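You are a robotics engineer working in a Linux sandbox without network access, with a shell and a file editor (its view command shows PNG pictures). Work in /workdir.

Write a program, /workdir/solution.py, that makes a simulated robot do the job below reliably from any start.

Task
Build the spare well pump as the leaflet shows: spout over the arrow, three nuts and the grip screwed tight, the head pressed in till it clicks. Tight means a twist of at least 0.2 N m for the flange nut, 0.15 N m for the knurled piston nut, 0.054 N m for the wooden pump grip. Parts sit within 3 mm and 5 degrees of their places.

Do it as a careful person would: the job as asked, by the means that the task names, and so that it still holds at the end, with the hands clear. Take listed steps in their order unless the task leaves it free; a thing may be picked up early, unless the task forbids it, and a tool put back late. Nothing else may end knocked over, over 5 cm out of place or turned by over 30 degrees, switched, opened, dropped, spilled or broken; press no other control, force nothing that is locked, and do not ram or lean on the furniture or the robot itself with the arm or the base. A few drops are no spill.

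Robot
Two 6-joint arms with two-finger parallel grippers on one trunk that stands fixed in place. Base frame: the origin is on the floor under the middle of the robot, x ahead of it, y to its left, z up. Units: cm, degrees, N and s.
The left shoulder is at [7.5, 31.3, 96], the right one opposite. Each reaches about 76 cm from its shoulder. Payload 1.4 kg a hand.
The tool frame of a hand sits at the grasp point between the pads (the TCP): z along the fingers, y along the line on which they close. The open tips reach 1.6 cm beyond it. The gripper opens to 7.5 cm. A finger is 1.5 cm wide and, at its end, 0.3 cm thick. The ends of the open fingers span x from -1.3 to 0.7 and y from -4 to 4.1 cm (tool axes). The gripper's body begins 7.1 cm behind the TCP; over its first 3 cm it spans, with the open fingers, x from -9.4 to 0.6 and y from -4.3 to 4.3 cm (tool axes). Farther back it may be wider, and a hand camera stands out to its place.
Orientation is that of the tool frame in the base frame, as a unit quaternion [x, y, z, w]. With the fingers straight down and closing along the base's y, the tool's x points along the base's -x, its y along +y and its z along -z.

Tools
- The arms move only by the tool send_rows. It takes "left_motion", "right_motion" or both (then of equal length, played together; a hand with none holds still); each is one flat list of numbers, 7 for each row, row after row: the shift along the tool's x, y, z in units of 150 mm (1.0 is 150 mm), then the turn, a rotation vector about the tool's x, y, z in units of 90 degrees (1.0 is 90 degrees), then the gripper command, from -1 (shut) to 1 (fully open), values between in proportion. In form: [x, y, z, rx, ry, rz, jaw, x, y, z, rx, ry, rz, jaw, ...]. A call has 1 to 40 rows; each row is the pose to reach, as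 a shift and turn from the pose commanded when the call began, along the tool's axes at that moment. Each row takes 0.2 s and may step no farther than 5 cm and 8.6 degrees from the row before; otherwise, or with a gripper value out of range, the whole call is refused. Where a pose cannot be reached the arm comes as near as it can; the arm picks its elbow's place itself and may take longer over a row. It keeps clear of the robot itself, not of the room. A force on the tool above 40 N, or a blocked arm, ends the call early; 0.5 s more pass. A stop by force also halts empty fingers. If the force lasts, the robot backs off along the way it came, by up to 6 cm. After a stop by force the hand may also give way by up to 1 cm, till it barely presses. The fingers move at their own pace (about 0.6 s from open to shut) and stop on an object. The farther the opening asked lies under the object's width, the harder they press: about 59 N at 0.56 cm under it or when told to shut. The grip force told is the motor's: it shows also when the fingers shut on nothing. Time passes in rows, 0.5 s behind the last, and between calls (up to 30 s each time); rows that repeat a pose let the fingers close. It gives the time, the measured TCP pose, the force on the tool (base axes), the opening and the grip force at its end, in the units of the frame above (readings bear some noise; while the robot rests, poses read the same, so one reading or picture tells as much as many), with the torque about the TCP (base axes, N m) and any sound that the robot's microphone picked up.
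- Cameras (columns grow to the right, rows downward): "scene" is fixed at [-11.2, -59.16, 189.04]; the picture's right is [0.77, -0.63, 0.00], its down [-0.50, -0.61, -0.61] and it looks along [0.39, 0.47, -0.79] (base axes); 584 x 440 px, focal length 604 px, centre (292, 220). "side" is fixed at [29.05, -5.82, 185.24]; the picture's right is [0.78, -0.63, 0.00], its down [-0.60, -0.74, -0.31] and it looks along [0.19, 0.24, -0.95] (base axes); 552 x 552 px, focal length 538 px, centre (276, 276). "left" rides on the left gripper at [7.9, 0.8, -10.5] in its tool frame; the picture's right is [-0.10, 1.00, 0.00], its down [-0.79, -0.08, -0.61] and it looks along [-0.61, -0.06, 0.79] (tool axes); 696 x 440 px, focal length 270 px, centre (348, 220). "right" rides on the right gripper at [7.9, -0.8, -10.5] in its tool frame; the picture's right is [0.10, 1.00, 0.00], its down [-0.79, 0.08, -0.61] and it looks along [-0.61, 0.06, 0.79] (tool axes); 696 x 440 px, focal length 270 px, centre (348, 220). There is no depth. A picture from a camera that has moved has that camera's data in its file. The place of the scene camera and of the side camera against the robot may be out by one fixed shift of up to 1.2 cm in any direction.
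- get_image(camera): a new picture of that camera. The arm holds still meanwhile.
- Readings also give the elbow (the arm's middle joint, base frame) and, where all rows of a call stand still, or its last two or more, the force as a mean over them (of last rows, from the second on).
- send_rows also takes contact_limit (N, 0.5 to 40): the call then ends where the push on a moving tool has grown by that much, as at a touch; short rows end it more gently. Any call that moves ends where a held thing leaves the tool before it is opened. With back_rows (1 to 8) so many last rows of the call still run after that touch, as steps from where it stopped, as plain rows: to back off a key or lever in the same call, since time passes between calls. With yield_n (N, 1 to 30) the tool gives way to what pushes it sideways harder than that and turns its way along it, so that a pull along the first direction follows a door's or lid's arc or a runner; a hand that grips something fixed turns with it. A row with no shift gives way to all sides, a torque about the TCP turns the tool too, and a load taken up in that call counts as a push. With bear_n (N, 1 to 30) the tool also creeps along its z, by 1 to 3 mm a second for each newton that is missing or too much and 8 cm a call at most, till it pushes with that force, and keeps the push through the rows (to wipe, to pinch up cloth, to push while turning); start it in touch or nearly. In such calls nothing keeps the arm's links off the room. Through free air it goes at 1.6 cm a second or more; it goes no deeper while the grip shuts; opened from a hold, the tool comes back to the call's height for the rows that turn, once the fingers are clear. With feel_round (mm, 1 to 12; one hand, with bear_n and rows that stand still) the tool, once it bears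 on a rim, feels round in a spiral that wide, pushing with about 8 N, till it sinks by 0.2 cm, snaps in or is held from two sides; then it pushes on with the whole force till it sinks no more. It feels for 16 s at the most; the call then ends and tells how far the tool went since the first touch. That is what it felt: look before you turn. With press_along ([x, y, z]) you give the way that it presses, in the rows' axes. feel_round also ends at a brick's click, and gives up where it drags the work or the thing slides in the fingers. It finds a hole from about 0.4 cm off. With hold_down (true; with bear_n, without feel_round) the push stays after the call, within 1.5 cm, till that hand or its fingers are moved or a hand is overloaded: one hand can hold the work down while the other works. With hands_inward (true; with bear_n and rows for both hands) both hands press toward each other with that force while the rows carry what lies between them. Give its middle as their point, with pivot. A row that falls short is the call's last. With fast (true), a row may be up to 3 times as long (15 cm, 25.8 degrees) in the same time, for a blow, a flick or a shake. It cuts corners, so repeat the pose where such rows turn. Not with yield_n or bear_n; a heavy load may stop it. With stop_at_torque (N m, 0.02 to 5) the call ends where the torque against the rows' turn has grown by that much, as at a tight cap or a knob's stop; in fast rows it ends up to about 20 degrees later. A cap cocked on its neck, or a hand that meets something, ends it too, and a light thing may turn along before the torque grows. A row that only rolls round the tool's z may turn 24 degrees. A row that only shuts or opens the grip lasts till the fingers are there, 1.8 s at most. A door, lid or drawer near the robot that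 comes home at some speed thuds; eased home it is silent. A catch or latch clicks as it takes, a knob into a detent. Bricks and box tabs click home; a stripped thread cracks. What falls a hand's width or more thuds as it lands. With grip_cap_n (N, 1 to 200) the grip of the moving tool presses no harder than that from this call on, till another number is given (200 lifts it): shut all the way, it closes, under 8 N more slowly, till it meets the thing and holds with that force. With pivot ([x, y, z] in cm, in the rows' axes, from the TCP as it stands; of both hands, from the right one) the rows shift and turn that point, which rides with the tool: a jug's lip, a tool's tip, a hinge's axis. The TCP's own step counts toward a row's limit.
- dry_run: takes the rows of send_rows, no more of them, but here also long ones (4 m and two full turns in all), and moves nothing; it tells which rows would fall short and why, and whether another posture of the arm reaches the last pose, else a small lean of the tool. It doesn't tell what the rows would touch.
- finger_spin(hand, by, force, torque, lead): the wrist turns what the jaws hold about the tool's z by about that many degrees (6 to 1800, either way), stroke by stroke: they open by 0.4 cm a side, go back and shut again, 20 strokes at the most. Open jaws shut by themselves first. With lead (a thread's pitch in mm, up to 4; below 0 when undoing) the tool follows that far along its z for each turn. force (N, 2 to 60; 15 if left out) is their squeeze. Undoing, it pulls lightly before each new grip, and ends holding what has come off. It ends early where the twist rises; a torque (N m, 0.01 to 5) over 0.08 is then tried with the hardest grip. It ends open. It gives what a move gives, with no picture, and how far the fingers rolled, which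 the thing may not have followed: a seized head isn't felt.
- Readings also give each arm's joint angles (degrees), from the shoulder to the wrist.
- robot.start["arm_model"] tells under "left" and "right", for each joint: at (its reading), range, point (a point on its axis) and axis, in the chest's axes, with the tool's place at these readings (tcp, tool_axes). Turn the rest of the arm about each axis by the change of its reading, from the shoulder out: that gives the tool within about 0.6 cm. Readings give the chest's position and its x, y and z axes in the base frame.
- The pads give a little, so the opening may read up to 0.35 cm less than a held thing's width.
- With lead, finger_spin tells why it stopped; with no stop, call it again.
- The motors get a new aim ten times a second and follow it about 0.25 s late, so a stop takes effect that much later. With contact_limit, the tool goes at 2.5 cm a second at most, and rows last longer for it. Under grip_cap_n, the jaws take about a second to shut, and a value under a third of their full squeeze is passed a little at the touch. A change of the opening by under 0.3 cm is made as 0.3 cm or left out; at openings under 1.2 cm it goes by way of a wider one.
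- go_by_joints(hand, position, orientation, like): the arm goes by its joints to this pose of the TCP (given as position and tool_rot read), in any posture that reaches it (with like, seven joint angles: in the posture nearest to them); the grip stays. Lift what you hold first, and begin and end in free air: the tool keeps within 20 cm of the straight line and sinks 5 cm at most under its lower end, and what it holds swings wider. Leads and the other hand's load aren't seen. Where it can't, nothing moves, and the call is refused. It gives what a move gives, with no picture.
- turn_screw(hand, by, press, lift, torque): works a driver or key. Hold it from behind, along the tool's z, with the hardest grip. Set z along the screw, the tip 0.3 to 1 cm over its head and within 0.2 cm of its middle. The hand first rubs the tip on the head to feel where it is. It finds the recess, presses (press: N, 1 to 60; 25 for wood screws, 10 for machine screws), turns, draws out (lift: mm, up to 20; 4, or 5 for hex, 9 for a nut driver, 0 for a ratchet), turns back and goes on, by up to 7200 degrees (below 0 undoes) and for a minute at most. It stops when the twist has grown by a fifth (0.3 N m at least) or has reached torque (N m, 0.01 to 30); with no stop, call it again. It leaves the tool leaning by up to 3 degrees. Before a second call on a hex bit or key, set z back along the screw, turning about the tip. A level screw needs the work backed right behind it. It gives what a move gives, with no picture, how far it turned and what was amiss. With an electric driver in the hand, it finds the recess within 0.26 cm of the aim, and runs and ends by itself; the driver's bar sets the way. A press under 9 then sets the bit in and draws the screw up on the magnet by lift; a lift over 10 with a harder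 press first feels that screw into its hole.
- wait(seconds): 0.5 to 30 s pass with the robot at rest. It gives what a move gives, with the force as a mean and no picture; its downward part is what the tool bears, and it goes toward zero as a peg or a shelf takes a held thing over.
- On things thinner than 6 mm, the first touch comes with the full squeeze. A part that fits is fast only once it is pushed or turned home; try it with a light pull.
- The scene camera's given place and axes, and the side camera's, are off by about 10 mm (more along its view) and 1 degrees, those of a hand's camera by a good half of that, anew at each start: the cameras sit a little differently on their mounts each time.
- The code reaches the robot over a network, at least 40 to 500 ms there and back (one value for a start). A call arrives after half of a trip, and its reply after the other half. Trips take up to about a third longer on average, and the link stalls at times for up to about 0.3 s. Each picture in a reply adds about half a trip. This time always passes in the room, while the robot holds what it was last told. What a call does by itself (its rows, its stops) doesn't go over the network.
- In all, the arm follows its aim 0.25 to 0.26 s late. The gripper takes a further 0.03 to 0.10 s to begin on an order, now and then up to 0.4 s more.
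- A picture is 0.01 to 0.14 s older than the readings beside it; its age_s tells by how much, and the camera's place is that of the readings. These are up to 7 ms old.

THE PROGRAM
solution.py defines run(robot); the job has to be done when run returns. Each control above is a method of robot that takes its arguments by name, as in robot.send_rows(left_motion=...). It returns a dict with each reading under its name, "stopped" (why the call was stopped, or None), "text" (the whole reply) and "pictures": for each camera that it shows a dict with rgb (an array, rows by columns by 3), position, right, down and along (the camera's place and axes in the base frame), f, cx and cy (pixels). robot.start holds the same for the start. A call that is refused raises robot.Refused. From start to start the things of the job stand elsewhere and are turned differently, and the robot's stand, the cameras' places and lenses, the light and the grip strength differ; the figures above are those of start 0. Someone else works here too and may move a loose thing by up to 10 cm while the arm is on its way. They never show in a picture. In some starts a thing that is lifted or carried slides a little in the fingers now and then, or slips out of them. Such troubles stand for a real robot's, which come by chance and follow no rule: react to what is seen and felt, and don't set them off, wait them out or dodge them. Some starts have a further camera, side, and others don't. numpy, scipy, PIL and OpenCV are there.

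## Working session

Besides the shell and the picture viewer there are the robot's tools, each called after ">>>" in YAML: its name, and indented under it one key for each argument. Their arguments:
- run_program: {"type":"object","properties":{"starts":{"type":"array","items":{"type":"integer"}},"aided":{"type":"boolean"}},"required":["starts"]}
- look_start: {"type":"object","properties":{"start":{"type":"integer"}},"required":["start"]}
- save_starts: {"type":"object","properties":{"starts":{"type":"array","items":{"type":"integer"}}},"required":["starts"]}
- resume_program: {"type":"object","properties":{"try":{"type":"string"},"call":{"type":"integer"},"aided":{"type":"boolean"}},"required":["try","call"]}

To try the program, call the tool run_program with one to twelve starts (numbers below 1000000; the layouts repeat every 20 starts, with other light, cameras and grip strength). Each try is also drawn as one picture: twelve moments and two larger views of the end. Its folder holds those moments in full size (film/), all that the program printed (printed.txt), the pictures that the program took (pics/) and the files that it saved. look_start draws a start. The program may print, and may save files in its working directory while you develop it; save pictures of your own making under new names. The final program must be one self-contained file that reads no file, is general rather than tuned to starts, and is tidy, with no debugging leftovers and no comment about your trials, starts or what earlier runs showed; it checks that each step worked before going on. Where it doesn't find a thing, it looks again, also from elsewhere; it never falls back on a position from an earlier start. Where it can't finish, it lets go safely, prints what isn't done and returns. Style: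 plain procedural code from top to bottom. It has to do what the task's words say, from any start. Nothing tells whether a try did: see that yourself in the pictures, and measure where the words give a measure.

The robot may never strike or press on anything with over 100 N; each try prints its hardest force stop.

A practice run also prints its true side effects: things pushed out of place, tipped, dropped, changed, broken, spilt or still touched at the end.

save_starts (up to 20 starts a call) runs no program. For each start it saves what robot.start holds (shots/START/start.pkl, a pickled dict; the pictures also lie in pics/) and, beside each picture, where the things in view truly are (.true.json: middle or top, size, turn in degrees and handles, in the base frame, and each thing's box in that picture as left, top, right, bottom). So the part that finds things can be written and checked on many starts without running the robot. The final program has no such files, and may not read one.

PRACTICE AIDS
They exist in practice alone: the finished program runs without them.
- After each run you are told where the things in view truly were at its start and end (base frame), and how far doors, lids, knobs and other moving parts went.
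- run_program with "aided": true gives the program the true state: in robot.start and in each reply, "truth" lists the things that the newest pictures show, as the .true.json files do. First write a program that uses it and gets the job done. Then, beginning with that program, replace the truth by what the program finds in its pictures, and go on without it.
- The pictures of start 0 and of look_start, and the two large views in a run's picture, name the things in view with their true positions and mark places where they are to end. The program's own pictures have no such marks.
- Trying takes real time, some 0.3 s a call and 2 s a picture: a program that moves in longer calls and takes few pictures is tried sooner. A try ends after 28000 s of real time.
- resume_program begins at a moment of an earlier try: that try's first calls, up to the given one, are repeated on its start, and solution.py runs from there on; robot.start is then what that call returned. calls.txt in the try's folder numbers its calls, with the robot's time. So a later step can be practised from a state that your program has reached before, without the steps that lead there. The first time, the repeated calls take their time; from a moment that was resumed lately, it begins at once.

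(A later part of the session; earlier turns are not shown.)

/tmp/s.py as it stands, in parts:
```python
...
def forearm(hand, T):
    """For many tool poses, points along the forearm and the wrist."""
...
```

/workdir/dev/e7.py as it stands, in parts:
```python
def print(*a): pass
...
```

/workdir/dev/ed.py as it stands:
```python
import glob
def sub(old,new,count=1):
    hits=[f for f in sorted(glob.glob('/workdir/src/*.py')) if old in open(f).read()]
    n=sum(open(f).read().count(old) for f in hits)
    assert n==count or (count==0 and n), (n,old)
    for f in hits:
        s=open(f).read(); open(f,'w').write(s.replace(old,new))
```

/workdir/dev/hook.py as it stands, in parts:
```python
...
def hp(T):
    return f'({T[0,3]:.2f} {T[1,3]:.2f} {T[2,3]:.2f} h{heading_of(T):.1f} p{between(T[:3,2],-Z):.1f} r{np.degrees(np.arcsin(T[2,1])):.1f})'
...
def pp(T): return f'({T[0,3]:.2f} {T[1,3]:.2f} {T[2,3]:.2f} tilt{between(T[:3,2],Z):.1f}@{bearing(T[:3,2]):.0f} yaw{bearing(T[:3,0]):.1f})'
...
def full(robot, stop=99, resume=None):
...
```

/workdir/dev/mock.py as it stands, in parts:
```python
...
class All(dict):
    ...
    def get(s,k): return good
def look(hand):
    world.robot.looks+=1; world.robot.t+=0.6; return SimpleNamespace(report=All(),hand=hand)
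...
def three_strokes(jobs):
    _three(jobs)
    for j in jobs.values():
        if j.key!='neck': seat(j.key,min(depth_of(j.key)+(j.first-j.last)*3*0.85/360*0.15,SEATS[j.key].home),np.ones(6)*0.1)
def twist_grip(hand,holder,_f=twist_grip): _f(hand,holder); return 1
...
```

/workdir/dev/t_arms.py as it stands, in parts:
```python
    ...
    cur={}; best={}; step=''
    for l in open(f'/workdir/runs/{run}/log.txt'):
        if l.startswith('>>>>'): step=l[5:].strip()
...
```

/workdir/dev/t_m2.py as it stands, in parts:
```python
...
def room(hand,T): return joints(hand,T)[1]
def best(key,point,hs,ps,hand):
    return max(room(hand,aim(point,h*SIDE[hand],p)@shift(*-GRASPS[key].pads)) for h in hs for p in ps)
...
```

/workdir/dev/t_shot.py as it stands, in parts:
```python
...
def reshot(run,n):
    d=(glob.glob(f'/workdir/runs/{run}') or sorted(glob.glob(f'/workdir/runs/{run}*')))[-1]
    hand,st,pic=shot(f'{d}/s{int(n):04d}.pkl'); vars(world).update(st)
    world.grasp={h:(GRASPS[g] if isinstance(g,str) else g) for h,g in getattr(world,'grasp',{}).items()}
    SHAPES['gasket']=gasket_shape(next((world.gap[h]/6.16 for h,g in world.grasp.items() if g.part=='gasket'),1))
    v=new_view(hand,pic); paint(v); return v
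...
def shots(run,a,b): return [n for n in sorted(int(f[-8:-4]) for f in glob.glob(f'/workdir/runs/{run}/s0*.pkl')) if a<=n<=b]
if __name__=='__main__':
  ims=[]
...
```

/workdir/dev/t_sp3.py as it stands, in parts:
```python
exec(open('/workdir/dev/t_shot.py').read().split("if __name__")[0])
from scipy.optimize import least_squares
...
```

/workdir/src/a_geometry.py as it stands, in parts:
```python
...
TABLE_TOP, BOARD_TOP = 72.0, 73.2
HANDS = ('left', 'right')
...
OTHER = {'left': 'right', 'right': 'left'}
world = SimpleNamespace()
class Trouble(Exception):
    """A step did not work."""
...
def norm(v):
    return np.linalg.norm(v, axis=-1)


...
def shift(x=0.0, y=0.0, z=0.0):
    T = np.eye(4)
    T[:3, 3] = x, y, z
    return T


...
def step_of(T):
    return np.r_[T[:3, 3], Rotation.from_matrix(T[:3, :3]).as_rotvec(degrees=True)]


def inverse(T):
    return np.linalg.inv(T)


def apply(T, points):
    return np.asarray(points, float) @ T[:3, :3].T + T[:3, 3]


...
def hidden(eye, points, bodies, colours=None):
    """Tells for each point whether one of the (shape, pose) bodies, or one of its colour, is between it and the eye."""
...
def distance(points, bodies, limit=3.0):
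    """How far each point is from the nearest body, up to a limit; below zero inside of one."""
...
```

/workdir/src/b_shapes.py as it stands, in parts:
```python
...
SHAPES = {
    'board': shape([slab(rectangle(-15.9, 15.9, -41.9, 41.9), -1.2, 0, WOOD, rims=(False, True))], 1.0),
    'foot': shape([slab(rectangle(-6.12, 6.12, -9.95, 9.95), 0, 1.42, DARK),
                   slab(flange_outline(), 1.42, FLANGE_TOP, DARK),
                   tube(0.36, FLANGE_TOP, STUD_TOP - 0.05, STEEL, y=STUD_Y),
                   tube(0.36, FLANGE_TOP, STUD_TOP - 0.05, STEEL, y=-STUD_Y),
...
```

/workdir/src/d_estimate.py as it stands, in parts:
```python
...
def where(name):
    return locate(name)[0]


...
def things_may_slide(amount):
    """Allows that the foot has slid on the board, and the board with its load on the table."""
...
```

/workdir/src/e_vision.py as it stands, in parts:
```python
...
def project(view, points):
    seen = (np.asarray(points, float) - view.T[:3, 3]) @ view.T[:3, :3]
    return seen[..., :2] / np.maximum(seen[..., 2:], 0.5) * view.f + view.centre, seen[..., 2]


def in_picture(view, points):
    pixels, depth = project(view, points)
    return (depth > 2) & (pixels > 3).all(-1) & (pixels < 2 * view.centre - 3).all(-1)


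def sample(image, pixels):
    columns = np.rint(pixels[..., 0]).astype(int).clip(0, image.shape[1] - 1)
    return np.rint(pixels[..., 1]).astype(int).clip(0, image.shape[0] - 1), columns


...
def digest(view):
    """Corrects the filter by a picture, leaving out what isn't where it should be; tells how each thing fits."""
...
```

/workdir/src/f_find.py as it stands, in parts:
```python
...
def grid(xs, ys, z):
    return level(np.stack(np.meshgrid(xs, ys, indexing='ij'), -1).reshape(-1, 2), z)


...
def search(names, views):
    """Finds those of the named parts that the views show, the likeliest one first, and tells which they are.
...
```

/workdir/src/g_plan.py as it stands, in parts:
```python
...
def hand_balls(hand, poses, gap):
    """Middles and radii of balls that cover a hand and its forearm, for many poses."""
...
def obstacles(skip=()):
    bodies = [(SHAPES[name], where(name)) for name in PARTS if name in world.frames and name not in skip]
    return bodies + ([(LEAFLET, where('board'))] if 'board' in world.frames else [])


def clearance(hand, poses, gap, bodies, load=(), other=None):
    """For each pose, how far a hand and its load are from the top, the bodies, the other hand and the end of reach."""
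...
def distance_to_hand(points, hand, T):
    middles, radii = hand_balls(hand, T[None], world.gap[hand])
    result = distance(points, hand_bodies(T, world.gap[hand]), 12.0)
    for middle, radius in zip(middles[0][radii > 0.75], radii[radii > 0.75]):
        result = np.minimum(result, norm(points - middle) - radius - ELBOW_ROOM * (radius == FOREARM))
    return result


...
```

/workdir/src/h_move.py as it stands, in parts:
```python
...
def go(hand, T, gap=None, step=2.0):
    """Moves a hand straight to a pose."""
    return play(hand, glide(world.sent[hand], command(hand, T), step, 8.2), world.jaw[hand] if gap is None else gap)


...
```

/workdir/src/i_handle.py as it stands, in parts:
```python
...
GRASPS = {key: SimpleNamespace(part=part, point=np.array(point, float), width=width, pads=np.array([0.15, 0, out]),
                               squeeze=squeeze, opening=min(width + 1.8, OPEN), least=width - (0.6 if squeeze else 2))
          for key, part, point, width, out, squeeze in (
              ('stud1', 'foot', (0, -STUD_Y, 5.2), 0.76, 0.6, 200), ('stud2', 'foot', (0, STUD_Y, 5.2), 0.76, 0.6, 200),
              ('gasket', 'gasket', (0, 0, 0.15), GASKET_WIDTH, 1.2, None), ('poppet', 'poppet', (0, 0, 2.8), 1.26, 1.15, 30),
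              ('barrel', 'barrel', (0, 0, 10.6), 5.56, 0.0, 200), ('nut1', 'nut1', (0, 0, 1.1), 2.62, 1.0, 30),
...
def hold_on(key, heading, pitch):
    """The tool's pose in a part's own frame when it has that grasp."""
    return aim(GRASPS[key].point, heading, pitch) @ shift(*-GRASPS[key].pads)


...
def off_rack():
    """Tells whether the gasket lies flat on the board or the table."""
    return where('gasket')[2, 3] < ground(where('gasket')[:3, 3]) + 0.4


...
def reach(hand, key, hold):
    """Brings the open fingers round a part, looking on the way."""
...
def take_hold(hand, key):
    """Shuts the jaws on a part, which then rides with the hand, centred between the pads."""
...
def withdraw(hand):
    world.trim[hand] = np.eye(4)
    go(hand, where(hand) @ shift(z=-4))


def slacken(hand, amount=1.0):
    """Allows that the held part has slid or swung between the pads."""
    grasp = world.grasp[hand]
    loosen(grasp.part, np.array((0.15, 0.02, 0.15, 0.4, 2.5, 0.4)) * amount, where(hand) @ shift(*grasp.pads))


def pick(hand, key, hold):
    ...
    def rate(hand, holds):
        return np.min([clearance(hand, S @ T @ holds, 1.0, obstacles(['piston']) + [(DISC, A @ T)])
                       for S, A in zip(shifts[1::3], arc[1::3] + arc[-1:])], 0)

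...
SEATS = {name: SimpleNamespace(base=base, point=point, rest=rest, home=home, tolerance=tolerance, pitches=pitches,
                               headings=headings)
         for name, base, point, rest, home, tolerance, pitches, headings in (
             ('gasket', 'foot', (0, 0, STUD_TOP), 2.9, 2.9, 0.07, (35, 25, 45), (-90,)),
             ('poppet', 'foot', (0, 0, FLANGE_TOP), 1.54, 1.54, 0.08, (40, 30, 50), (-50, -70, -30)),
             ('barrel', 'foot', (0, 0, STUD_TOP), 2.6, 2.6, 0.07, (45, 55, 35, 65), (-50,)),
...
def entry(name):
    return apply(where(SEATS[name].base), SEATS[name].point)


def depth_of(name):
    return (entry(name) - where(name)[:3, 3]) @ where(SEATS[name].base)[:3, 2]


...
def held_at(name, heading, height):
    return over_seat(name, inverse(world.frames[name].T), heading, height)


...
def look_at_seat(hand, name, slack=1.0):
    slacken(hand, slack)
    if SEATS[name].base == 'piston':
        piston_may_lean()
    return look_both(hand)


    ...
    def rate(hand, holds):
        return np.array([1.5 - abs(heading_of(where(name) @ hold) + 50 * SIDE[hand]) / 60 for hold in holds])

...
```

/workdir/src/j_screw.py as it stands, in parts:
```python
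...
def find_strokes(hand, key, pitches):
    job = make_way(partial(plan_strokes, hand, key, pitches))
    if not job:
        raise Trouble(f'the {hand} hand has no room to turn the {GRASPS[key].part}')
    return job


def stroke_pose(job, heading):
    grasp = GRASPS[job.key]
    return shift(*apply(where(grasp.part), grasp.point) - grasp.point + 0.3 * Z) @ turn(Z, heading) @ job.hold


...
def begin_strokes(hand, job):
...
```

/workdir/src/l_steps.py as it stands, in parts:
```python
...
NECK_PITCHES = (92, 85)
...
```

View /workdir/v/a.png

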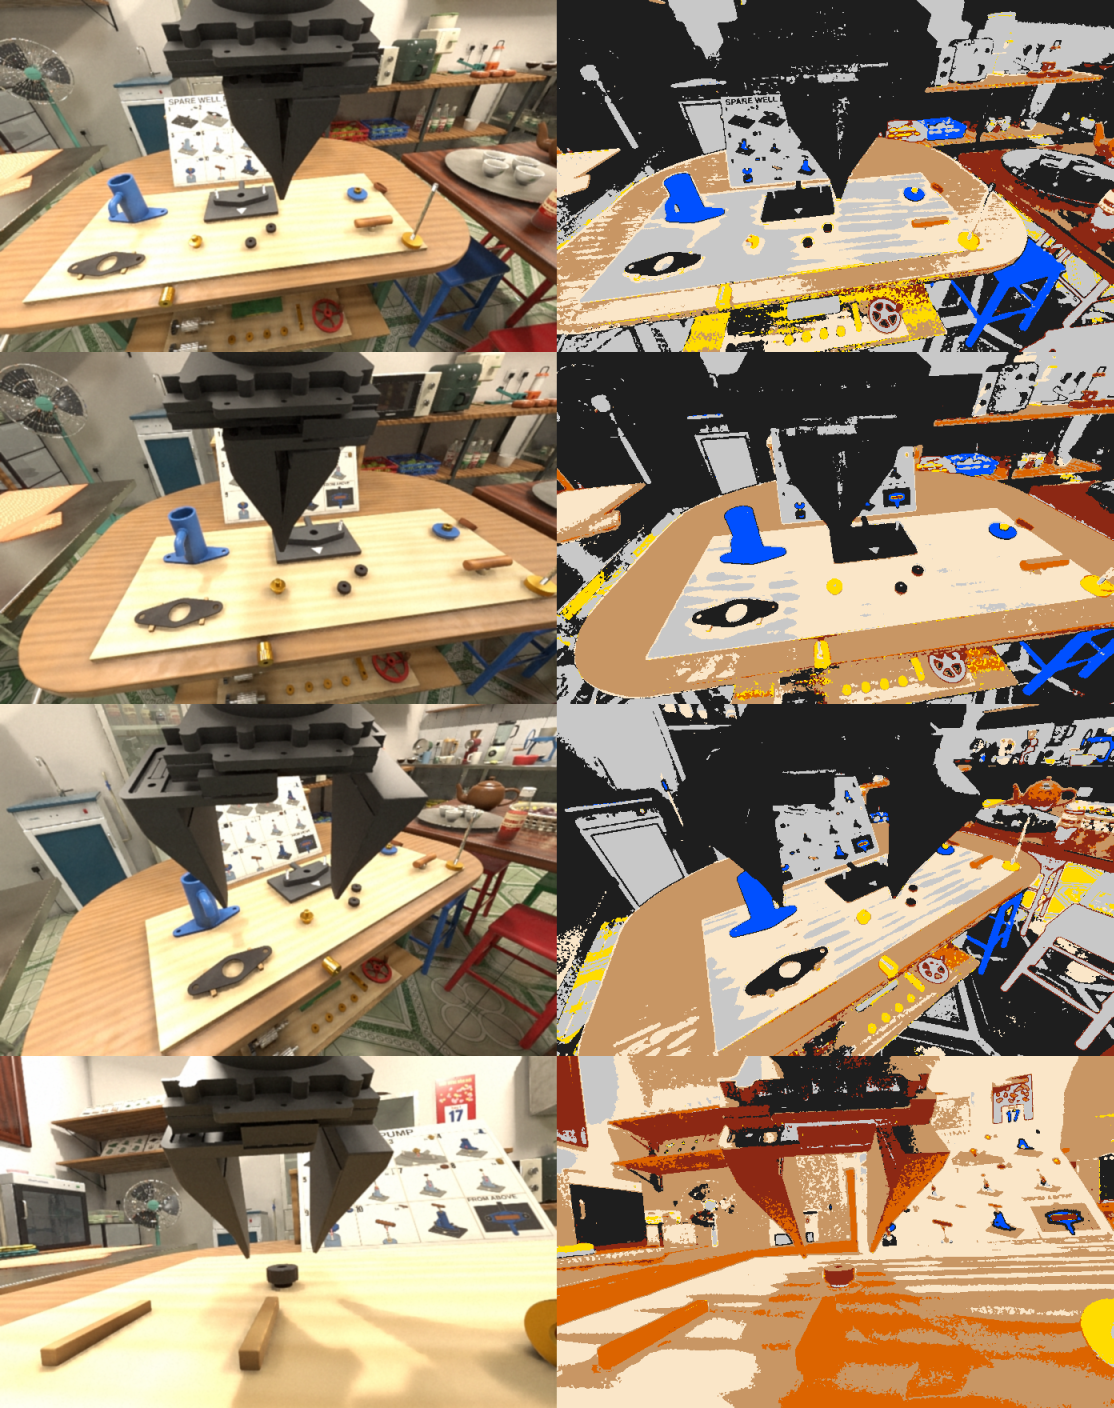

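```bash
cd /workdir; for r in 062_start122 062_start133 062_start135 062_start136 063_start204 063_start207 063_start214 063_start219 064_start216 064_start213; do echo "== $r"; awk '/^>>>> screw the grip/{f=1} /^>>>> turn the grip/{f=0} f' runs/$r/log.txt | grep "n36\|felt\|begin_str" | sed -E 's/^#[0-9]+ t[0-9]+ . n36 \(([0-9.]+) (-?[0-9.]+) ([0-9.]+) h(-?[0-9]+).*(stopped in row [0-9]+).*/\1,\2 STOP/; s/^#[0-9]+ t[0-9]+ . n36 \(([0-9.]+) (-?[0-9.]+) ([0-9.]+) h(-?[0-9]+).*/\1,\2/; s/>> felt [a-z]+ grip/FELT/; s/>> begin_strokes (.)[a-z]+ neck/[\1/' | tr '\n' ' '; echo; done; awk '/^#/{n=substr($1,2)+0} n>=866&&n<=890' runs/064_start213/log.txt | grep -v "^>>" | cut -c1-210
```

```text
== 062_start122
[l -85 -20 p92 51.75,6.45 51.78,6.41 51.67,6.42 51.69,6.51 51.73,6.51 51.75,6.39 51.75,6.48 51.68,6.48 51.78,6.43 FELT 0.14 
== 062_start133
[r 5 85 p92 49.92,3.22 49.93,3.22 49.97,3.21 49.91,3.22 49.86,3.35 49.91,3.25 51.46,1.69 STOP [r 5 85 p92 
== 062_start135

== 062_start136
[l -80 -20 p92 50.49,5.37 50.40,5.37 50.46,5.48 50.41,5.39 50.38,5.34 50.39,5.34 50.46,5.42 50.37,5.37 50.39,5.46 50.47,5.42 FELT -0.03 [l -80 -20 p92 50.50,5.40 50.51,5.38 50.38,5.40 50.48,5.42 FELT 0.13 
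== 063_start204
[l -85 -5 p92 51.73,0.13 51.66,0.04 51.64,0.04 51.65,0.10 51.65,0.12 51.65,0.11 51.70,0.08 FELT -0.01 [l -85 -5 p92 51.73,0.20 51.73,0.08 51.66,0.08 FELT 0.15 
== 063_start207
[l -90 -20 p92 50.19,7.98 50.16,7.89 50.20,7.96 50.27,7.97 50.25,7.93 50.21,7.92 50.25,8.13 50.21,7.89 50.15,7.84 FELT 0.18 
== 063_start214
[l -80 0 p92 !!!! Trouble('the left hand finds no free way') ['screw_on_grip', 'tighten_grip', 'begin_strokes', 'travel'] [l -80 -20 p92 50.70,5.65 50.71,5.60 50.64,5.51 50.71,5.61 50.69,5.56 50.75,5.62 50.82,5.61 50.69,5.64 50.68,5.64 50.69,5.56 FELT 0.13 
== 063_start219
[l -85 -5 p92 51.25,6.21 51.42,6.28 51.27,6.18 51.43,6.11 51.28,5.99 51.29,6.26 51.52,6.10 FELT 0.22 
== 064_start216
[l -80 -30 p85 50.42,5.47 50.47,5.38 50.56,5.27 50.55,5.25 50.49,5.26 50.36,5.41 50.57,5.31 50.46,5.39 50.55,5.29 50.51,5.26 50.43,5.31 50.50,5.39 FELT 0.12 
== 064_start213
[l -90 -10 p92 51.11,4.78 51.46,4.73 51.94,4.87 52.11,4.98 52.24,4.89 STOP [l -90 -10 p92 53.72,4.44 54.05,4.45 FELT -0.01 [l -90 -10 p92 54.30,4.43 54.52,4.36 54.34,4.33 FELT 0.08 [l -90 -10 p92 54.04,4.34 54.03,4.18 54.10,4.31 FELT 0.09 [l -90 -10 p92 54.60,4.29 54.53,4.26 54.27,4.17 FELT 0.00 [l -90 -10 p92 54.73,4.41 54.59,4.30 54.64,4.35 FELT 0.08 [l -90 -10 p92 54.76,4.46 54.83,4.37 54.72,4.49 
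#866 t1147 r n1 (50.92 3.36 99.02 h45.2 p40.4 r0.4) lag[-0.06 -0.34 -0.53] [-0.9  0.2  0.3] F[3.1, 2.5, 0.3] T[0.02, -0.02, 0.03] g2.07/53.7   
#867 t1148 r n1 (50.96 3.38 99.13 h45.2 p40.5 r0.5) lag[-0.03 -0.34 -0.48] [-1.   0.3  0.5] F[-0.4, -0.4, -0.4] T[0.03, -0.02, 0.01] g2.07/54.1   
#868 look l dT[ 0.   -0.   -0.   -0.    0.    0.02] boar:254/100 barr:139/96 head:379/95 grip:272/97 pist:119/98 left:184/100 | grip d[-0.02 -0.03 -0.05] off[-0.09  0.03  0.27] tilt0.3
#869 look r dT[-0.01 -0.04  0.02  0.1  -0.05 -0.01] boar:444/98 head:575/97 grip:254/96 pist:156/100 righ:117/68 | grip d[ 0.04 -0.02  0.  ] off[-0.   -0.03  0.27] tilt0.3
#870 t1150 r n7 (51.00 3.30 98.08 h45.1 p40.4 r0.5) lag[ 0.01 -0.39 -0.48] [-1.   0.2  0.4] F[3.0, 2.3, 0.3] T[-0.05, 0.03, 0.03] g2.07/53.7   
#871 look l dT[ 0.   -0.   -0.    0.   -0.    0.01] boar:254/100 barr:134/95 head:379/96 grip:274/90 pist:88/100 left:185/97 | grip d[-0.01 -0.01 -0.01] off[-0.01  0.   -0.74] tilt0.4
#872 look r dT[-0.    0.02  0.02 -0.03 -0.02 -0.01] boar:447/100 barr:111/75 head:562/97 grip:264/93 pist:114/100 righ:117/71 | grip d[-0.03  0.01  0.01] off[ 0.   -0.01 -0.73] tilt0.3
#873 t1153 r n5 (51.02 3.25 97.68 h45.1 p40.7 r0.6) lag[ 0.01 -0.42 -0.21] [-0.5 -0.2  0.3] F[1.9, 1.8, 4.5] T[-0.2, 0.22, 0.0] g2.07/54.1   
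#874 look l dT[ 0.   -0.   -0.    0.   -0.    0.01] boar:254/100 barr:137/96 head:374/95 grip:270/97 pist:81/100 left:186/100 | grip d[-0.01 -0.01  0.07] off[-0.   -0.01 -1.04] tilt0.6
#875 look r dT[-0.02  0.03 -0.01 -0.04 -0.04 -0.05] boar:455/100 barr:115/91 head:520/84 grip:254/90 pist:104/100 righ:117/71 | grip d[-0.02  0.02 -0.  ] off[ 0.01 -0.02 -1.04] tilt0.5
#876 t1156 l n4 (48.48 6.70 92.54 h-49.6 p91.9 r0.0) lag[ 0.04  0.09 -0.1 ] [ 0.2 -0.1  0.3] F[-1.6, -0.4, 1.1] T[0.02, 0.06, 0.04] g2.15/0.1   
#877 look l dT[-0.08 -0.11  0.03  0.27 -0.12 -0.12] barr:781/92 head:290/97 grip:228/86 pist:60/98 left:95/100 | grip d[-0.    0.02  0.01] off[ 0.01  0.   -1.03] tilt0.6
#878 t1157 l n2 (50.35 4.41 92.75 h-50.2 p92.1 r-0.1) lag[0.01 0.1  0.  ] [-0.2  0.  -0.2] F[-1.8, 0.4, 1.2] T[-0.03, -0.01, -0.06] g2.15/0.1   
#879 t1159 l n6 (51.11 4.78 92.83 h-89.7 p91.9 r-0.1) lag[-0.04  0.19  0.1 ] [0.2 0.  0.2] F[-1.5, -0.6, 0.3] T[0.0, -0.02, 0.02] g2.15/0.0 {'fast': True}  
#880 t1168 l n36 (51.11 4.78 92.72 h-89.9 p92.0 r-0.2) lag[ 0.    0.2  -0.03] [0.  0.2 0.1] F[-3.4, 0.1, 1.8] T[0.04, 0.04, 0.03] g2.22/0.1 {'fast': True}  
#881 look l dT[-0.   -0.01  0.    0.06  0.    0.23] barr:792/91 head:319/97 left:139/91 grip:123/42/t10! | grip d[ 0. -0.  0.] off[ 0.12  0.18 -1.06] tilt1.5
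#882 t1177 l n36 (51.46 4.73 92.67 h-89.7 p91.8 r-0.0) lag[-0.02  0.22 -0.09] [0.2 0.  0.3] F[-1.7, 0.3, 1.5] T[-0.03, 0.02, 0.06] g2.15/0.1 {'fast': True}  
#883 look l dT[-0.   -0.   -0.   -0.01 -0.   -0.03] barr:805/91 head:320/99 pist:62/100 left:136/95 grip:131/51/t10! | grip d[-0.  0.  0.] off[ 0.08 -0.   -1.05] tilt2.2
#884 t1187 l n36 (51.94 4.87 92.66 h-89.8 p92.0 r0.1) lag[ 0.1   0.24 -0.09] [ 0.  -0.1  0.2] F[-2.6, 0.0, 1.4] T[-0.03, 0.0, 0.01] g2.15/0.1 {'fast': True}  
#885 look l dT[ 0.02 -0.01 -0.    0.    0.01 -0.06] barr:795/87 head:321/97 left:134/93 grip:143/59/t12! | grip d[-0.  0.  0.] off[ 0.02  0.05 -1.03] tilt3.0
#886 t1196 l n36 (52.11 4.98 92.68 h-89.7 p91.9 r-0.2) lag[-0.06  0.23 -0.07] [0.2 0.2 0.3] F[-3.4, 0.4, 1.1] T[-0.03, -0.01, 0.02] g2.15/0.0 {'fast': True}  
#887 look l dT[-0.01  0.   -0.    0.01 -0.    0.01] barr:769/77 head:317/96 grip:136/84 left:139/91 | grip d[ 0.06 -0.25 -0.17] off[ 0.01 -0.14 -1.11] tilt1.5
#888 t1204 l n36 (52.24 4.89 92.96 h-61.2 p92.3 r0.4) lag[-0.38  0.39  0.39] [-1.2 -0.2 28.7] F[-2.7, 1.3, 1.9] T[0.03, -0.02, 0.08] g0.0/41.7 {'fast': True} stopped in row 29 (left hand): the held thing left t
#889 t1205 l n2 (52.21 4.85 92.79 h-61.1 p92.0 r0.1) lag[-0.03 -0.04 -0.17] [0.1 0.3 0.1] F[1.2, 0.1, -0.4] T[-0.01, 0.01, 0.0] g2.18/0.0   
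#890 t1206 l n2 (50.82 7.44 92.76 h-60.9 p91.4 r-0.3) lag[ 0.06 -0.05 -0.22] [0.3 0.7 0.2] F[1.2, -1.6, -1.1] T[0.02, 0.01, 0.01] g2.18/0.0   
```

```bash
cd /workdir; cat > dev/t_k.py <<'E'
exec(open('/workdir/dev/t_shot.py').read().split("if __name__")[0])
for run,n,heads in (('064_start213',877,(-90,-70,-50,-30,-20,-10)),('063_start204',0,(-85,-20,-10,-5)),('063_start219',0,(-85,-20,-10,-5)),('063_start207',0,(-90,-20))):
    if not n:
        import re
        L_=open(f'/workdir/runs/{run}/log.txt').read(); i=L_.index('begin_strokes left neck'); n=int(re.search(r'#(\d+) look l',L_[i:]).group(1))
    v=reshot(run,n); digest(v)
    print(run,n,'foot',pp(where('foot')),'grip',pp(where('grip')),'head',pp(where('head')),'right',hp(where('right')))
    job=SimpleNamespace(key='neck',hold=hold_on('neck',0,92),gap=2.18)
    for h in heads:
        T=stroke_pose(job,h); m,r=hand_balls('left',T[None],2.18); m=m[0]; out=[]
        for name in ('barrel','head','grip'):
            d=distance(m,[(SHAPES[name],where(name))],8.5)-r; i=d.argmin(); out.append(f'{name} {apply(inverse(T),m[i]).round(1)} {d[i]:.2f}')
        d=distance_to_hand(m,'right',where('right'))-r; i=d.argmin(); out.append(f'right {apply(inverse(T),m[i]).round(1)} {d[i]:.2f}')
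        print('   ',h,*out)
E
cd dev; python t_k.py; cd ..; ls runs/064_start213/film; python dev/mont.py 064_start213 875 891 917 918 -s 0.55 -n 2; grep -n "foot" runs/064_start213/log.txt | grep -v "look\|expect" | tail -8 | cut -c1-200
```

```text
064_start213 877 foot (51.04 3.28 73.30 tilt0.3@-22 yaw-179.0) grip (51.12 3.38 94.76 tilt0.6@-146 yaw135.2) head (51.13 3.36 88.82 tilt0.5@51 yaw-29.0) right (51.02 3.29 97.71 h45.1 p40.7 r0.6)
    -90 barrel [ 0.9 -1.2 -3.6] 1.85 head [ 0.9 -1.1  0.7] 0.35 grip [-4.2  2.5 -3.2] 0.27 right [-2.2 -1.1 -0.7] 1.00
    -70 barrel [ 0.9 -1.2 -3.6] 1.85 head [ 0.9 -1.1  0.7] 0.35 grip [-1.3 -1.1  0.4] 0.72 right [-2.2 -1.1 -0.7] 1.15
    -50 barrel [ 0.9 -1.2 -3.6] 1.84 head [ 0.9 -1.1  0.7] 0.34 grip [-1.3 -1.1  0.4] 0.72 right [-2.5  1.1 -1. ] 1.22
    -30 barrel [ 0.9 -1.2 -3.6] 1.84 head [ 0.9 -1.1  0.7] 0.34 grip [-1.3 -1.1  0.4] 0.71 right [-2.1  1.1 -0.5] 1.10
    -20 barrel [ 0.9 -1.2 -3.6] 1.83 head [ 0.9 -1.1  0.7] 0.34 grip [-1.3 -1.1  0.4] 0.71 right [-9.3 -3.5 -6. ] 0.66
    -10 barrel [ 0.9 -1.2 -3.6] 1.83 head [ 0.9 -1.1  0.7] 0.34 grip [-1.3 -1.1  0.4] 0.71 right [-7.4 -1.2 -6. ] 0.90
063_start204 867 foot (51.75 -0.99 73.29 tilt0.1@85 yaw176.7) grip (51.74 -0.89 94.84 tilt0.3@-176 yaw134.9) head (51.76 -0.95 88.92 tilt0.3@108 yaw8.0) right (51.89 -0.71 97.59 h44.9 p40.2 r0.8)
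    -85 barrel [ 0.9 -1.2 -3.6] 1.83 head [0.9 1.1 0.7] 0.28 grip [-4.2  2.5 -3.2] 0.64 right [-2.2 -1.1 -0.7] 1.03
    -20 barrel [ 0.9 -1.2 -3.6] 1.82 head [ 0.9 -1.1  0.7] 0.28 grip [-1.6  1.1  0.1] 0.73 right [-9.3 -3.5 -6. ] 0.71
    -10 barrel [ 0.9 -1.2 -3.6] 1.82 head [ 0.9 -1.1  0.7] 0.28 grip [-1.6  1.1  0.1] 0.72 right [-7.4 -1.2 -6. ] 1.15
    -5 barrel [ 0.9 -1.2 -3.6] 1.82 head [ 0.9 -1.1  0.7] 0.28 grip [-4.2 -2.5 -3.2] 0.61 right [-1.7  1.5 -0.1] 1.14
063_start219 884 foot (51.34 5.11 73.29 tilt0.2@-104 yaw179.6) grip (51.40 5.10 94.77 tilt0.3@-98 yaw135.2) head (51.39 5.21 88.88 tilt0.2@108 yaw8.2) right (51.46 5.16 97.83 h44.9 p45.0 r0.6)
    -85 barrel [ 0.9 -1.2 -3.6] 1.83 head [0.9 1.1 0.7] 0.31 grip [-4.2  2.5 -3.2] 0.66 right [-2.2 -1.1 -0.7] 1.16
    -20 barrel [ 0.9 -1.2 -3.6] 1.83 head [ 0.9 -1.1  0.7] 0.31 grip [-1.3 -1.1  0.4] 0.71 right [-9.3 -3.5 -6. ] 0.66
    -10 barrel [ 0.9 -1.2 -3.6] 1.83 head [ 0.9 -1.1  0.7] 0.31 grip [-1.3 -1.1  0.4] 0.71 right [-9.3 -3.5 -6. ] 0.73
    -5 barrel [ 0.9 -1.2 -3.6] 1.84 head [ 0.9 -1.1  0.7] 0.31 grip [-4.2 -2.5 -3.2] 0.67 right [-9.3 -3.5 -6. ] 0.96
063_start207 794 foot (50.32 6.89 73.30 tilt0.2@-20 yaw-175.9) grip (50.21 6.89 94.79 tilt0.8@-98 yaw-45.7) head (50.30 6.85 88.91 tilt0.3@144 yaw-27.6) right (50.11 6.80 97.65 h44.8 p45.5 r1.1)
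    -90 barrel [ 0.9 -1.2 -3.6] 1.83 head [0.9 1.1 0.7] 0.29 grip [-4.2  2.5 -3.2] 0.33 right [-2.2 -1.1 -0.7] 1.04
    -20 barrel [ 0.9 -1.2 -3.6] 1.84 head [ 0.9 -1.1  0.7] 0.29 grip [-1.6  1.1  0.1] 0.72 right [-9.3 -3.5 -6. ] 0.63
00_0s.png
01_47s.png
02_96s.png
03_171s.png
04_271s.png
05_425s.png
06_629s.png
07_776s.png
08_959s.png
09_1250s.png
10_1548s.png
11_1836s.png
189:>> find_foot guess (51.11 3.60 73.26 tilt0.4@-73 yaw-179.6)
190:>> lay foot (51.11 3.60 73.26 tilt0.4@-73 yaw-179.6)
1362:    foot (54.91 3.32 73.27 tilt0.4@-19 yaw163.9) None 
1363:    gasket (54.98 3.43 76.74 tilt0.6@-9 yaw163.5) foot 
1364:    barrel (54.96 3.35 77.03 tilt0.3@36 yaw163.6) foot 
1365:    poppet (54.97 3.41 75.11 tilt0.5@-89 yaw33.7) foot 
1366:    nut1 (56.77 9.65 77.79 tilt0.5@37 yaw-70.2) foot 
1367:    nut2 (53.14 -3.04 77.86 tilt0.7@30 yaw17.3) foot 
```

View /workdir/v/a.png

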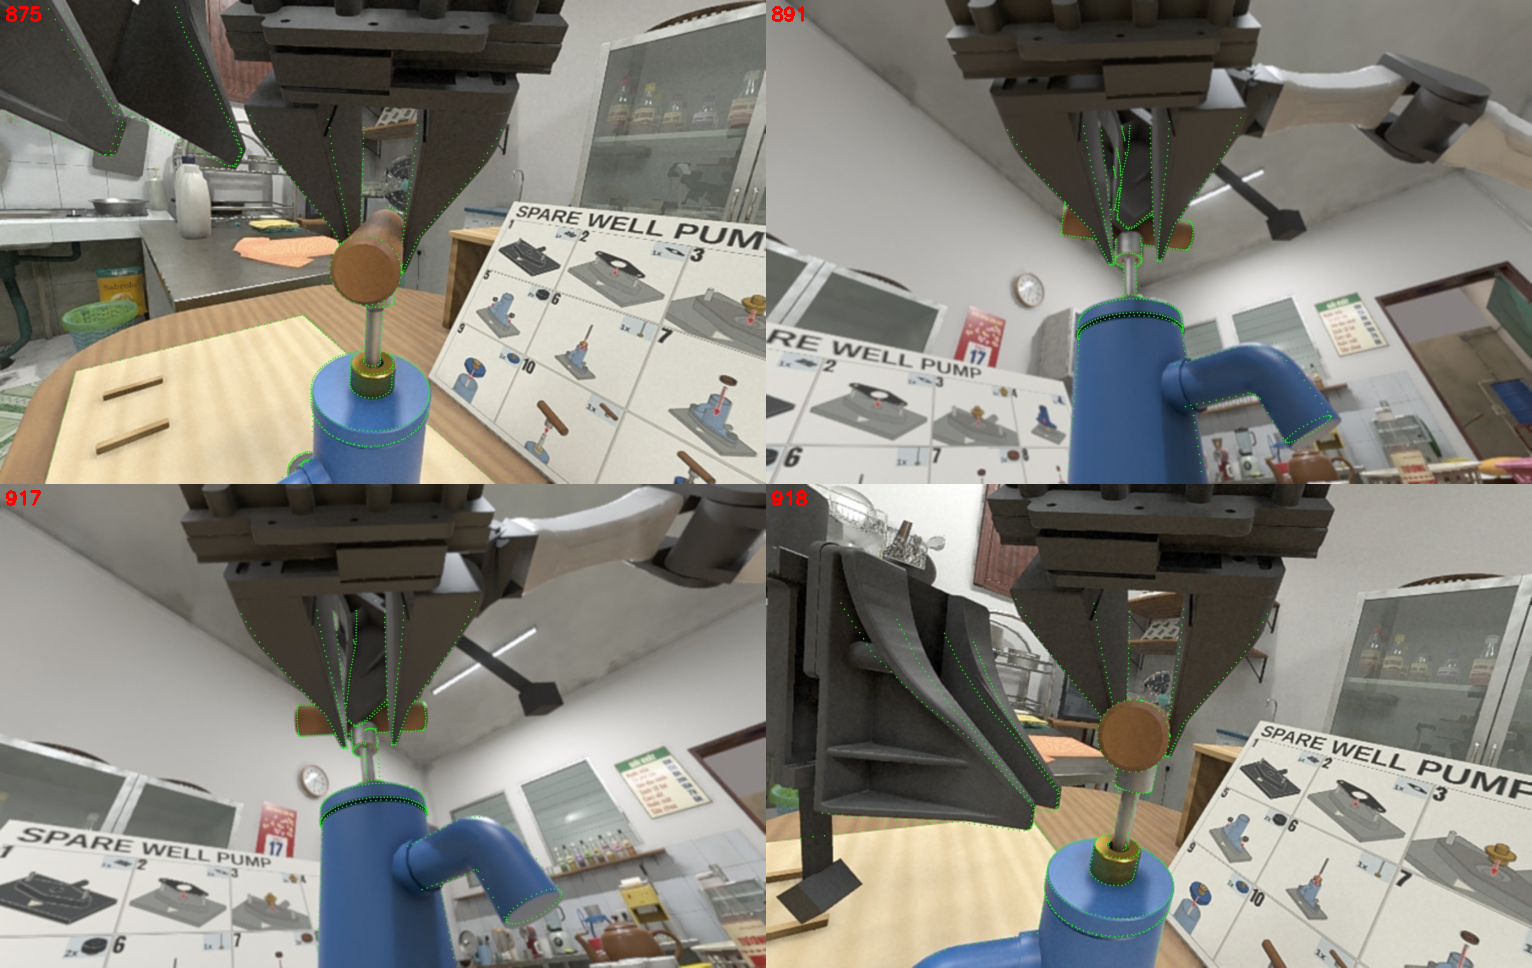

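```bash
cd /workdir/dev; PYTHONPATH=.:$PYTHONPATH python - <<'E'
from ed import sub
# --- wrist motor
sub('''    """For many tool poses, points along the forearm and the wrist."""''','''    """For many tool poses, five points along the forearm, and the middle of the motor that swings the wrist."""''',1)
sub('''    return np.stack([joint + share * (bend - joint) for share in (0, 0.25, 0.5, 0.75, 1)], 1)
''','''    motor = centre + 5.3 * (Z * np.sin(tilt) - out * np.cos(tilt))
    return np.stack([joint + share * (bend - joint) for share in (0, 0.25, 0.5, 0.75, 1)] + [motor], 1)
''',1)
sub('''                 + [(-4.4, 0, -12, 3.2), (-4.4, 0, -16.6, 3.6), (-8.5, 0, -16.6, 4.2), (0.5, 0, -11, 1.0),
                    (3, 0, -11, 0.8), (5.5, 0, -11, 0.8), (8.5, 0.8, -11.2, 1.6)])
# The radius of a forearm, and the further room that the robot keeps between it and the other arm.
FOREARM, ELBOW_ROOM = 4.5, 3.0
''','''                 + [(-4.4, 0, -12, 3.2), (-4.4, 0, -16.6, 3.8), (0.5, 0, -11, 1.0), (3, 0, -11, 0.8), (5.5, 0, -11, 0.8),
                    (8.5, 0.8, -11.2, 1.6)])
# The radii of the wrist's motor and of a forearm, and the further room that the robot keeps round a forearm.
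MOTOR, FOREARM, ELBOW_ROOM = 4.3, 4.5, 3.0
''',1)
sub("np.full(5, FOREARM)]","np.full(5, FOREARM), MOTOR]",1)
# --- held up on the way, and other holds after a failure
sub('''        step = step_of(inverse(where(hand)) @ T)
        trim = ''','''        step = step_of(inverse(where(hand)) @ T)
        if norm(step[:3]) > 2.2:
            raise Trouble(f'the {hand} arm is held up')
        trim = ''',1)
sub('''                      + 2 * np.minimum(later, 1.5) - 0.3 * good / len(holds) - 9 * (later < 0.3))
''','''                      + 2 * np.minimum(later, 1.5) - 0.3 * good / len(holds) - 9 * (later < 0.3))
            for tried in world.tried:
                scores *= 1 - 0.4 * (np.abs((T @ holds[good] - tried)[:, :3] * (1, 1, 1, 0.25)).max((1, 2)) < 0.6)
''',1)
sub('''    """The hand and the hold that suit best at the pose T, and by rate(hand, holds) for what comes after, or None."""
''','''    """The hand and the hold that suit best at the pose T, and by rate(hand, holds) for what comes after, or None.

    Holds that are like one that has failed count for less.
    """
''',1)
sub('''def pick(hand, key, hold):
    reach(hand, key, hold)
    if key == 'gasket' and off_rack():
        go(hand, shift(z=-0.3) @ where(hand))
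    take_hold(hand, key)
''','''def pick(hand, key, hold):
    world.tried.append(where(GRASPS[key].part) @ hold)
    reach(hand, key, hold)
    if key == 'gasket' and off_rack():
        go(hand, shift(z=-0.3) @ where(hand))
    take_hold(hand, key)
    world.tried.pop()
''',1)
sub("world.racks, world.track, world.seen, world.doubtful = {}, [], {}, set()","world.racks, world.track, world.tried, world.seen, world.doubtful = {}, [], [], {}, set()",1)
# --- colours
sub('''def paint(view):
    """Gives each pixel its chances of being of each colour, with the board's wood as the reference.

    Where the light is so bright that red is at its limit, the true red may be any higher.
    """
    if 'board' in world.frames:
        points, rank = apply(where('board'), grid(np.arange(-14, 15), np.arange(-40, 41), 0)), 65
    else:
        points, rank = grid(np.arange(32, 70), np.arange(-30, 45), BOARD_TOP), 75
    points = points[in_picture(view, points)]
    points = points[~hidden(view.T[:3, 3], points, view.hands + obstacles())]
    logs, glaring = np.log(view.rgb + 0.02), view.rgb[..., 0] > 0.96
    logs = np.stack([logs[..., 0] - logs[..., 1], logs[..., 2] - logs[..., 1], logs[..., 1]], -1)
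    if len(points) > 40:
        pixels = sample(logs, project(view, points)[0])
        tones = logs[pixels]
        light = np.percentile(tones[:, 2], rank)
        order = np.argsort(np.abs(tones[:, 2] - light) + 0.4 * glaring[pixels])
        wood = np.float32([*np.median(tones[order[:len(tones) // 20 + 20], :2], 0), light])
        if view.hand not in world.wood or norm((wood - world.wood[view.hand])[:2]) < 0.08:
            world.wood[view.hand] = wood
    logs -= world.wood.get(view.hand, np.float32((0.15, -0.3, -0.3)))
''','''def measure_wood(view, logs, glaring):
    """Notes the board's colour as this camera shows it; a tint that glares or is unlike the usual one is passed over."""
    if 'board' in world.frames:
        points, rank = apply(where('board'), grid(np.arange(-14, 15), np.arange(-40, 41), 0)), 65
    else:
        points, rank = grid(np.arange(32, 70), np.arange(-30, 45), BOARD_TOP), 75
    points = points[in_picture(view, points)]
    points = points[~hidden(view.T[:3, 3], points, view.hands + obstacles())]
    if len(points) > 40:
        pixels = sample(logs, project(view, points)[0])
        tones, glare, tints = logs[pixels], glaring[pixels], world.tints[view.hand]
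        light = np.percentile(tones[:, 2], rank)
        chosen = np.argsort(np.abs(tones[:, 2] - light) + 0.4 * glare)[:len(tones) // 20 + 20]
        tint, glares = np.median(tones[chosen, :2], 0), glare[chosen].mean() > 0.4
        if len(points) > 500 and not glares:
            tints.append(tint)
        usual = np.median(tints, 0) if tints else world.wood[view.hand][:2]
        if glares or len(points) > 500 or norm(tint - usual) < 0.08:
            world.wood[view.hand] = np.float32([*(usual if glares or norm(tint - usual) > 0.08 else tint), light])


def paint(view):
    """Gives each pixel its chances of being of each colour, with the board's wood as the reference.

    Where the light is so bright that red, or red and green, are at their limit, they may truly be any higher.
    """
    logs, glaring = np.log(view.rgb + 0.02), view.rgb[..., 0] > 0.96
    blinding = glaring & (view.rgb[..., 1] > 0.96) & (view.rgb[..., 2] < 0.93)
    logs = np.stack([logs[..., 0] - logs[..., 1], logs[..., 2] - logs[..., 1], logs[..., 1]], -1)
    measure_wood(view, logs, glaring)
    logs -= world.wood[view.hand]
''',1)
sub('''        r = np.where(glaring, np.maximum(r, 0), r)
''','''        r, b = np.where(glaring, np.maximum(r, 0), r), np.where(blinding, np.minimum(b, 0), b)
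''',1)
sub('''    world.frames, world.read, world.gap, world.wood, world.covered = {}, {}, {}, {}, set()
    for hand in HANDS:
''','''    world.frames, world.read, world.gap, world.wood, world.tints, world.covered = {}, {}, {}, {}, {}, set()
    for hand in HANDS:
        world.wood[hand], world.tints[hand] = np.float32((0.15, -0.3, -0.3)), []
''',1)
# --- the rod and the grip
sub("('neck', 'piston', (0, 0, 13.05), 0.78, 1.2, 200)","('neck', 'piston', (0, 0, 13.05), 0.78, 0.92, 200)",1)
sub('''        way_in = clearance''','''        if key == 'neck':
            free = np.minimum(free, clearance(hand, poses, job.gap, [(SHAPES['grip'], where('grip'))]) - 0.2)
        way_in = clearance''',1)
sub("if room.max() > 0.2 and score > best[0]:","if room.max() > (0.02 if key == 'neck' else 0.2) and score > best[0]:",1)
sub('''    other = OTHER[hand]
    go(hand, held_at('grip', heading, -0.3 - max(depth_of('grip'), SEATS['grip'].rest)), step=0.15)
    look_at_seat(hand, 'grip')
    job = find_strokes(other, 'neck', NECK_PITCHES)
    job.first, job.last = job.last, job.first
    for degrees in [1900] + 6 * [750]:
        begin_strokes(other, job)
        for _ in range(degrees // (3 * (job.last - job.first))):
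            three_strokes({other: job})
            things_may_slide(1)
            slacken(hand, 0.5)
            look(other)
        go(other, stroke_pose(job, (job.first + job.last) / 2))
        twist = twist_grip(hand, other)
        withdraw(other)
        go(hand, held_at('grip', heading, -SEATS['grip'].home - 0.3), step=0.2)
        look_at_seat(hand, 'grip')
        if twist > 0.1 and depth_of('grip') > SEATS['grip'].home - 0.15:
            return
''','''    def bear_on(depth):
        go(hand, held_at('grip', heading, -0.3 - max(depth_of('grip'), depth)), step=0.15)
        look_at_seat(hand, 'grip')
        return entry('grip')

    other, place, felt = OTHER[hand], bear_on(SEATS['grip'].rest), []
    job = find_strokes(other, 'neck', NECK_PITCHES)
    job.first, job.last = job.last, job.first
    for degrees in [1900] + 6 * [750]:
        begin_strokes(other, job)
        for _ in range(degrees // (3 * (job.last - job.first))):
            three_strokes({other: job})
            things_may_slide(1)
            slacken(hand, 0.5)
            look(other)
            if norm((entry('grip') - place)[:2]) > 0.5:
                withdraw(other)
                place = bear_on(SEATS['grip'].rest)
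                begin_strokes(other, job)
        go(other, stroke_pose(job, (job.first + job.last) / 2))
        felt.append(twist_grip(hand, other))
        withdraw(other)
        place = bear_on(SEATS['grip'].home)
        if (felt[-1] > 0.1 or sum(twist > 0.07 for twist in felt) > 1) and depth_of('grip') > SEATS['grip'].home - 0.15:
            return
''',1)
sub("if world.failures[step.label] > 7:","if world.failures[step.label] > 7 or world.reply['t'] > 3600:",1)
E
grep -n "world.wood\|wood" mock.py off.py t_find.py | head; cat off.py | head -30; grep -n "def \|tried" mock.py | head -40; sed -n 1,40p t_find.py
```

```text
off.py:6:TN={'pump foot':'foot','rubber gasket':'gasket','brass poppet':'poppet','pump barrel':'barrel','pump piston':'piston','leather seal':'seal','flange nut':'nut','knurled piston nut':'knurl','pump head':'head','wooden pump grip':'grip','pump board':'board'}
import pickle,glob,sys,os,time
def load(*parts):
    return '\n'.join(open(f).read() for p in parts for f in sorted(glob.glob(f'/workdir/src/{p}*.py')))
exec(compile(load('[a-z]'),'sol','exec'))
np.set_printoptions(precision=2, suppress=True, linewidth=180)
TN={'pump foot':'foot','rubber gasket':'gasket','brass poppet':'poppet','pump barrel':'barrel','pump piston':'piston','leather seal':'seal','flange nut':'nut','knurled piston nut':'knurl','pump head':'head','wooden pump grip':'grip','pump board':'board'}
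MID={'foot':(-0.7,0,3.2),'gasket':(0,0,.15),'poppet':(0,0,1.62),'barrel':(2.65,0,6.22),'piston':(0,0,8.25),'seal':(0,0,.7),'nut':(0,0,.8),'knurl':(0,0,1.3),'head':(0,0,1.38),'grip':(0,0,1.94),'board':(0,0,0)}
def truth_poses(L):
    out={}
    for t in L:
        n=TN[t['name']]; T=shift(*t['centre'])@turn(Z,t['yaw']-90)@shift(*-np.array(MID[n]))
        if n=='nut':
            n='nut1' if 'nut1' not in out or norm(out['nut1'][0][:3,3]-T[:3,3])<0.5 else 'nut2'
        out[n]=(T,t.get('tilt',0))
    if 'head' in out and 'gasket' in out and 'board' not in out:
        G=out['gasket'][0]; B=G@shift(-10,29,-0.8); out['board']=(B,0)
    if 'board' in out and out['board'][0][0,0]<0: out['board']=(out['board'][0]@turn(Z,180),0)
    return out
def draw(view,names=None,k=2,gamma=1):
    im=cv2.resize((view.rgb[:,:,::-1]**gamma*255).astype(np.uint8),None,fx=k,fy=k,interpolation=cv2.INTER_CUBIC)
    bodies=scene_bodies({})
    for (body,T),(idx,o) in zip(bodies,visible_edges(view,bodies,bodies)):
        if body is CARRIAGE or not len(idx): continue
        for u in trace(view,body,T,idx).pixels: cv2.circle(im,tuple(((u+0.5)*k-0.5).round().astype(int)),0 if k<3 else 1,(0,255,0),-1)
    return im[::-1,::-1].copy()
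def rep(r): return ' '.join(f'{n}:{v.size:.0f}/{v.met:.2f}/{v.tint:.2f}' for n,v in r.items())
def shot(f):
    hand,state,pic=pickle.load(open(f,'rb')); pic['rgb']=cv2.imdecode(pic['rgb'],1); return hand,pickle.loads(state),pic
def ck(path):
    d=pickle.load(open('/workdir/runs/'+path,'rb')); d.pop('calls'); vars(world).update(d)
7:    def __init__(s,st):
9:    def send_rows(s,**k):
34:    def __contains__(s,k): return True
35:    def __getitem__(s,k): return good
36:    def get(s,k): return good
37:def look(hand):
40:def find_foot(hand,guess,stud): lay('foot',guess); world.robot.looks+=1
41:def examine(name):
43:def find_on_seat(name,views): seat(name,SEATS[name].rest,np.ones(6)*0.1)
45:def shut_on(hand,grasp,squeeze):
48:def three_strokes(jobs):
52:def twist_grip(hand,holder,_f=twist_grip): _f(hand,holder); return 1
53:def push(hand,st,_f=push):
56:def view_pump():
58:def wrap_log(name,fmt):
60:    def g(*a,**k):
69:def set_down(h,*a):
73:def drag(*a): _dr(*a); MOVED.append('D'+a[2][0])
76:def find_way(hand,goal,gap):
81:def enter(h,n,hd):
85:def setup(s):
from off import *
from lay import layout
out={}
for d in sorted(glob.glob('../runs/009_*')+glob.glob('../runs/007_*')):
    s=int(d.split('start')[1])
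    if len(sys.argv)>1 and str(s) not in sys.argv: continue
    L=pickle.load(open(d+'/log.pkl','rb'))
    st=L[-1][1] if L[-1][0]=='start' else pickle.load(open(f'../shots/{s}/start.pkl','rb'))
    L=[l for l in L if l[0]!='start']; t0=time.time()
    begin(SimpleNamespace(start=st)); TP=truth_poses(layout(s%20)); V=[]
    for tag,r,last in L:
        h=list(r['pictures'])[0]
        for k in HANDS: note_pose(k,read_pose(last,k)); world.gap[k]=last[k+'_finger_gap']
        v=new_view(h,r['pictures'][h]); paint(v); v.raw=r['pictures'][h]['rgb']
        V.append(v)
    t1=time.time(); survey(V); R=digest_again(V); t2=t3=time.time()
    B=TP['board'][0]@inverse(where('board')); txt=''
    for n in PARTS:
        if n not in world.frames: txt+=f' {n}:MISSING'; continue
        T=B@where(n); mid=MID[n.rstrip('12')]
        e=min(norm(apply(T,mid)-apply(TP[m][0],mid)) for m in TP if m.rstrip('12')==n.rstrip('12'))
        txt+=f' {n[:3]} {e:.2f}'+(f'/t{between(T[:3,2],Z):.0f}v{TP[n][1]}' if TP[n][1]>3 or between(T[:3,2],Z)>2 else '')+(f'/y{wrap(bearing(T[:3,0])-bearing(TP[n][0][:3,0])):.0f}' if n in('foot','barrel') else '')
    print(s,f'{t1-t0:.0f}+{t2-t1:.0f}+{t3-t2:.0f}s',txt); print('     poor:',[(i,n,round(float(x.met),2),round(float(x.tint),2)) for i,r in enumerate(R) for n,x in r.items() if poor(x)])
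    print('     lens',*[step_of(inverse(LENS[h])@world.frames[h+' lens'].T) for h in HANDS],'fingers',np.array([r[v.hand].met for v,r in zip(V,R)]))
    out[s]=([dict(hand=v.hand,raw=v.raw,T=v.T,read=v.read[v.hand],gap=v.gap[v.hand],lens=world.frames[v.hand+' lens'].T.copy(),met=np.mean([x.met for x in r.values()])) for v,r in zip(V,R)],{n:where(n) for n in world.frames if n in SHAPES})
    if len(sys.argv)>1:
        for i,v in enumerate(V): cv2.imwrite(f'../v/b{i}.png',draw(v))
```

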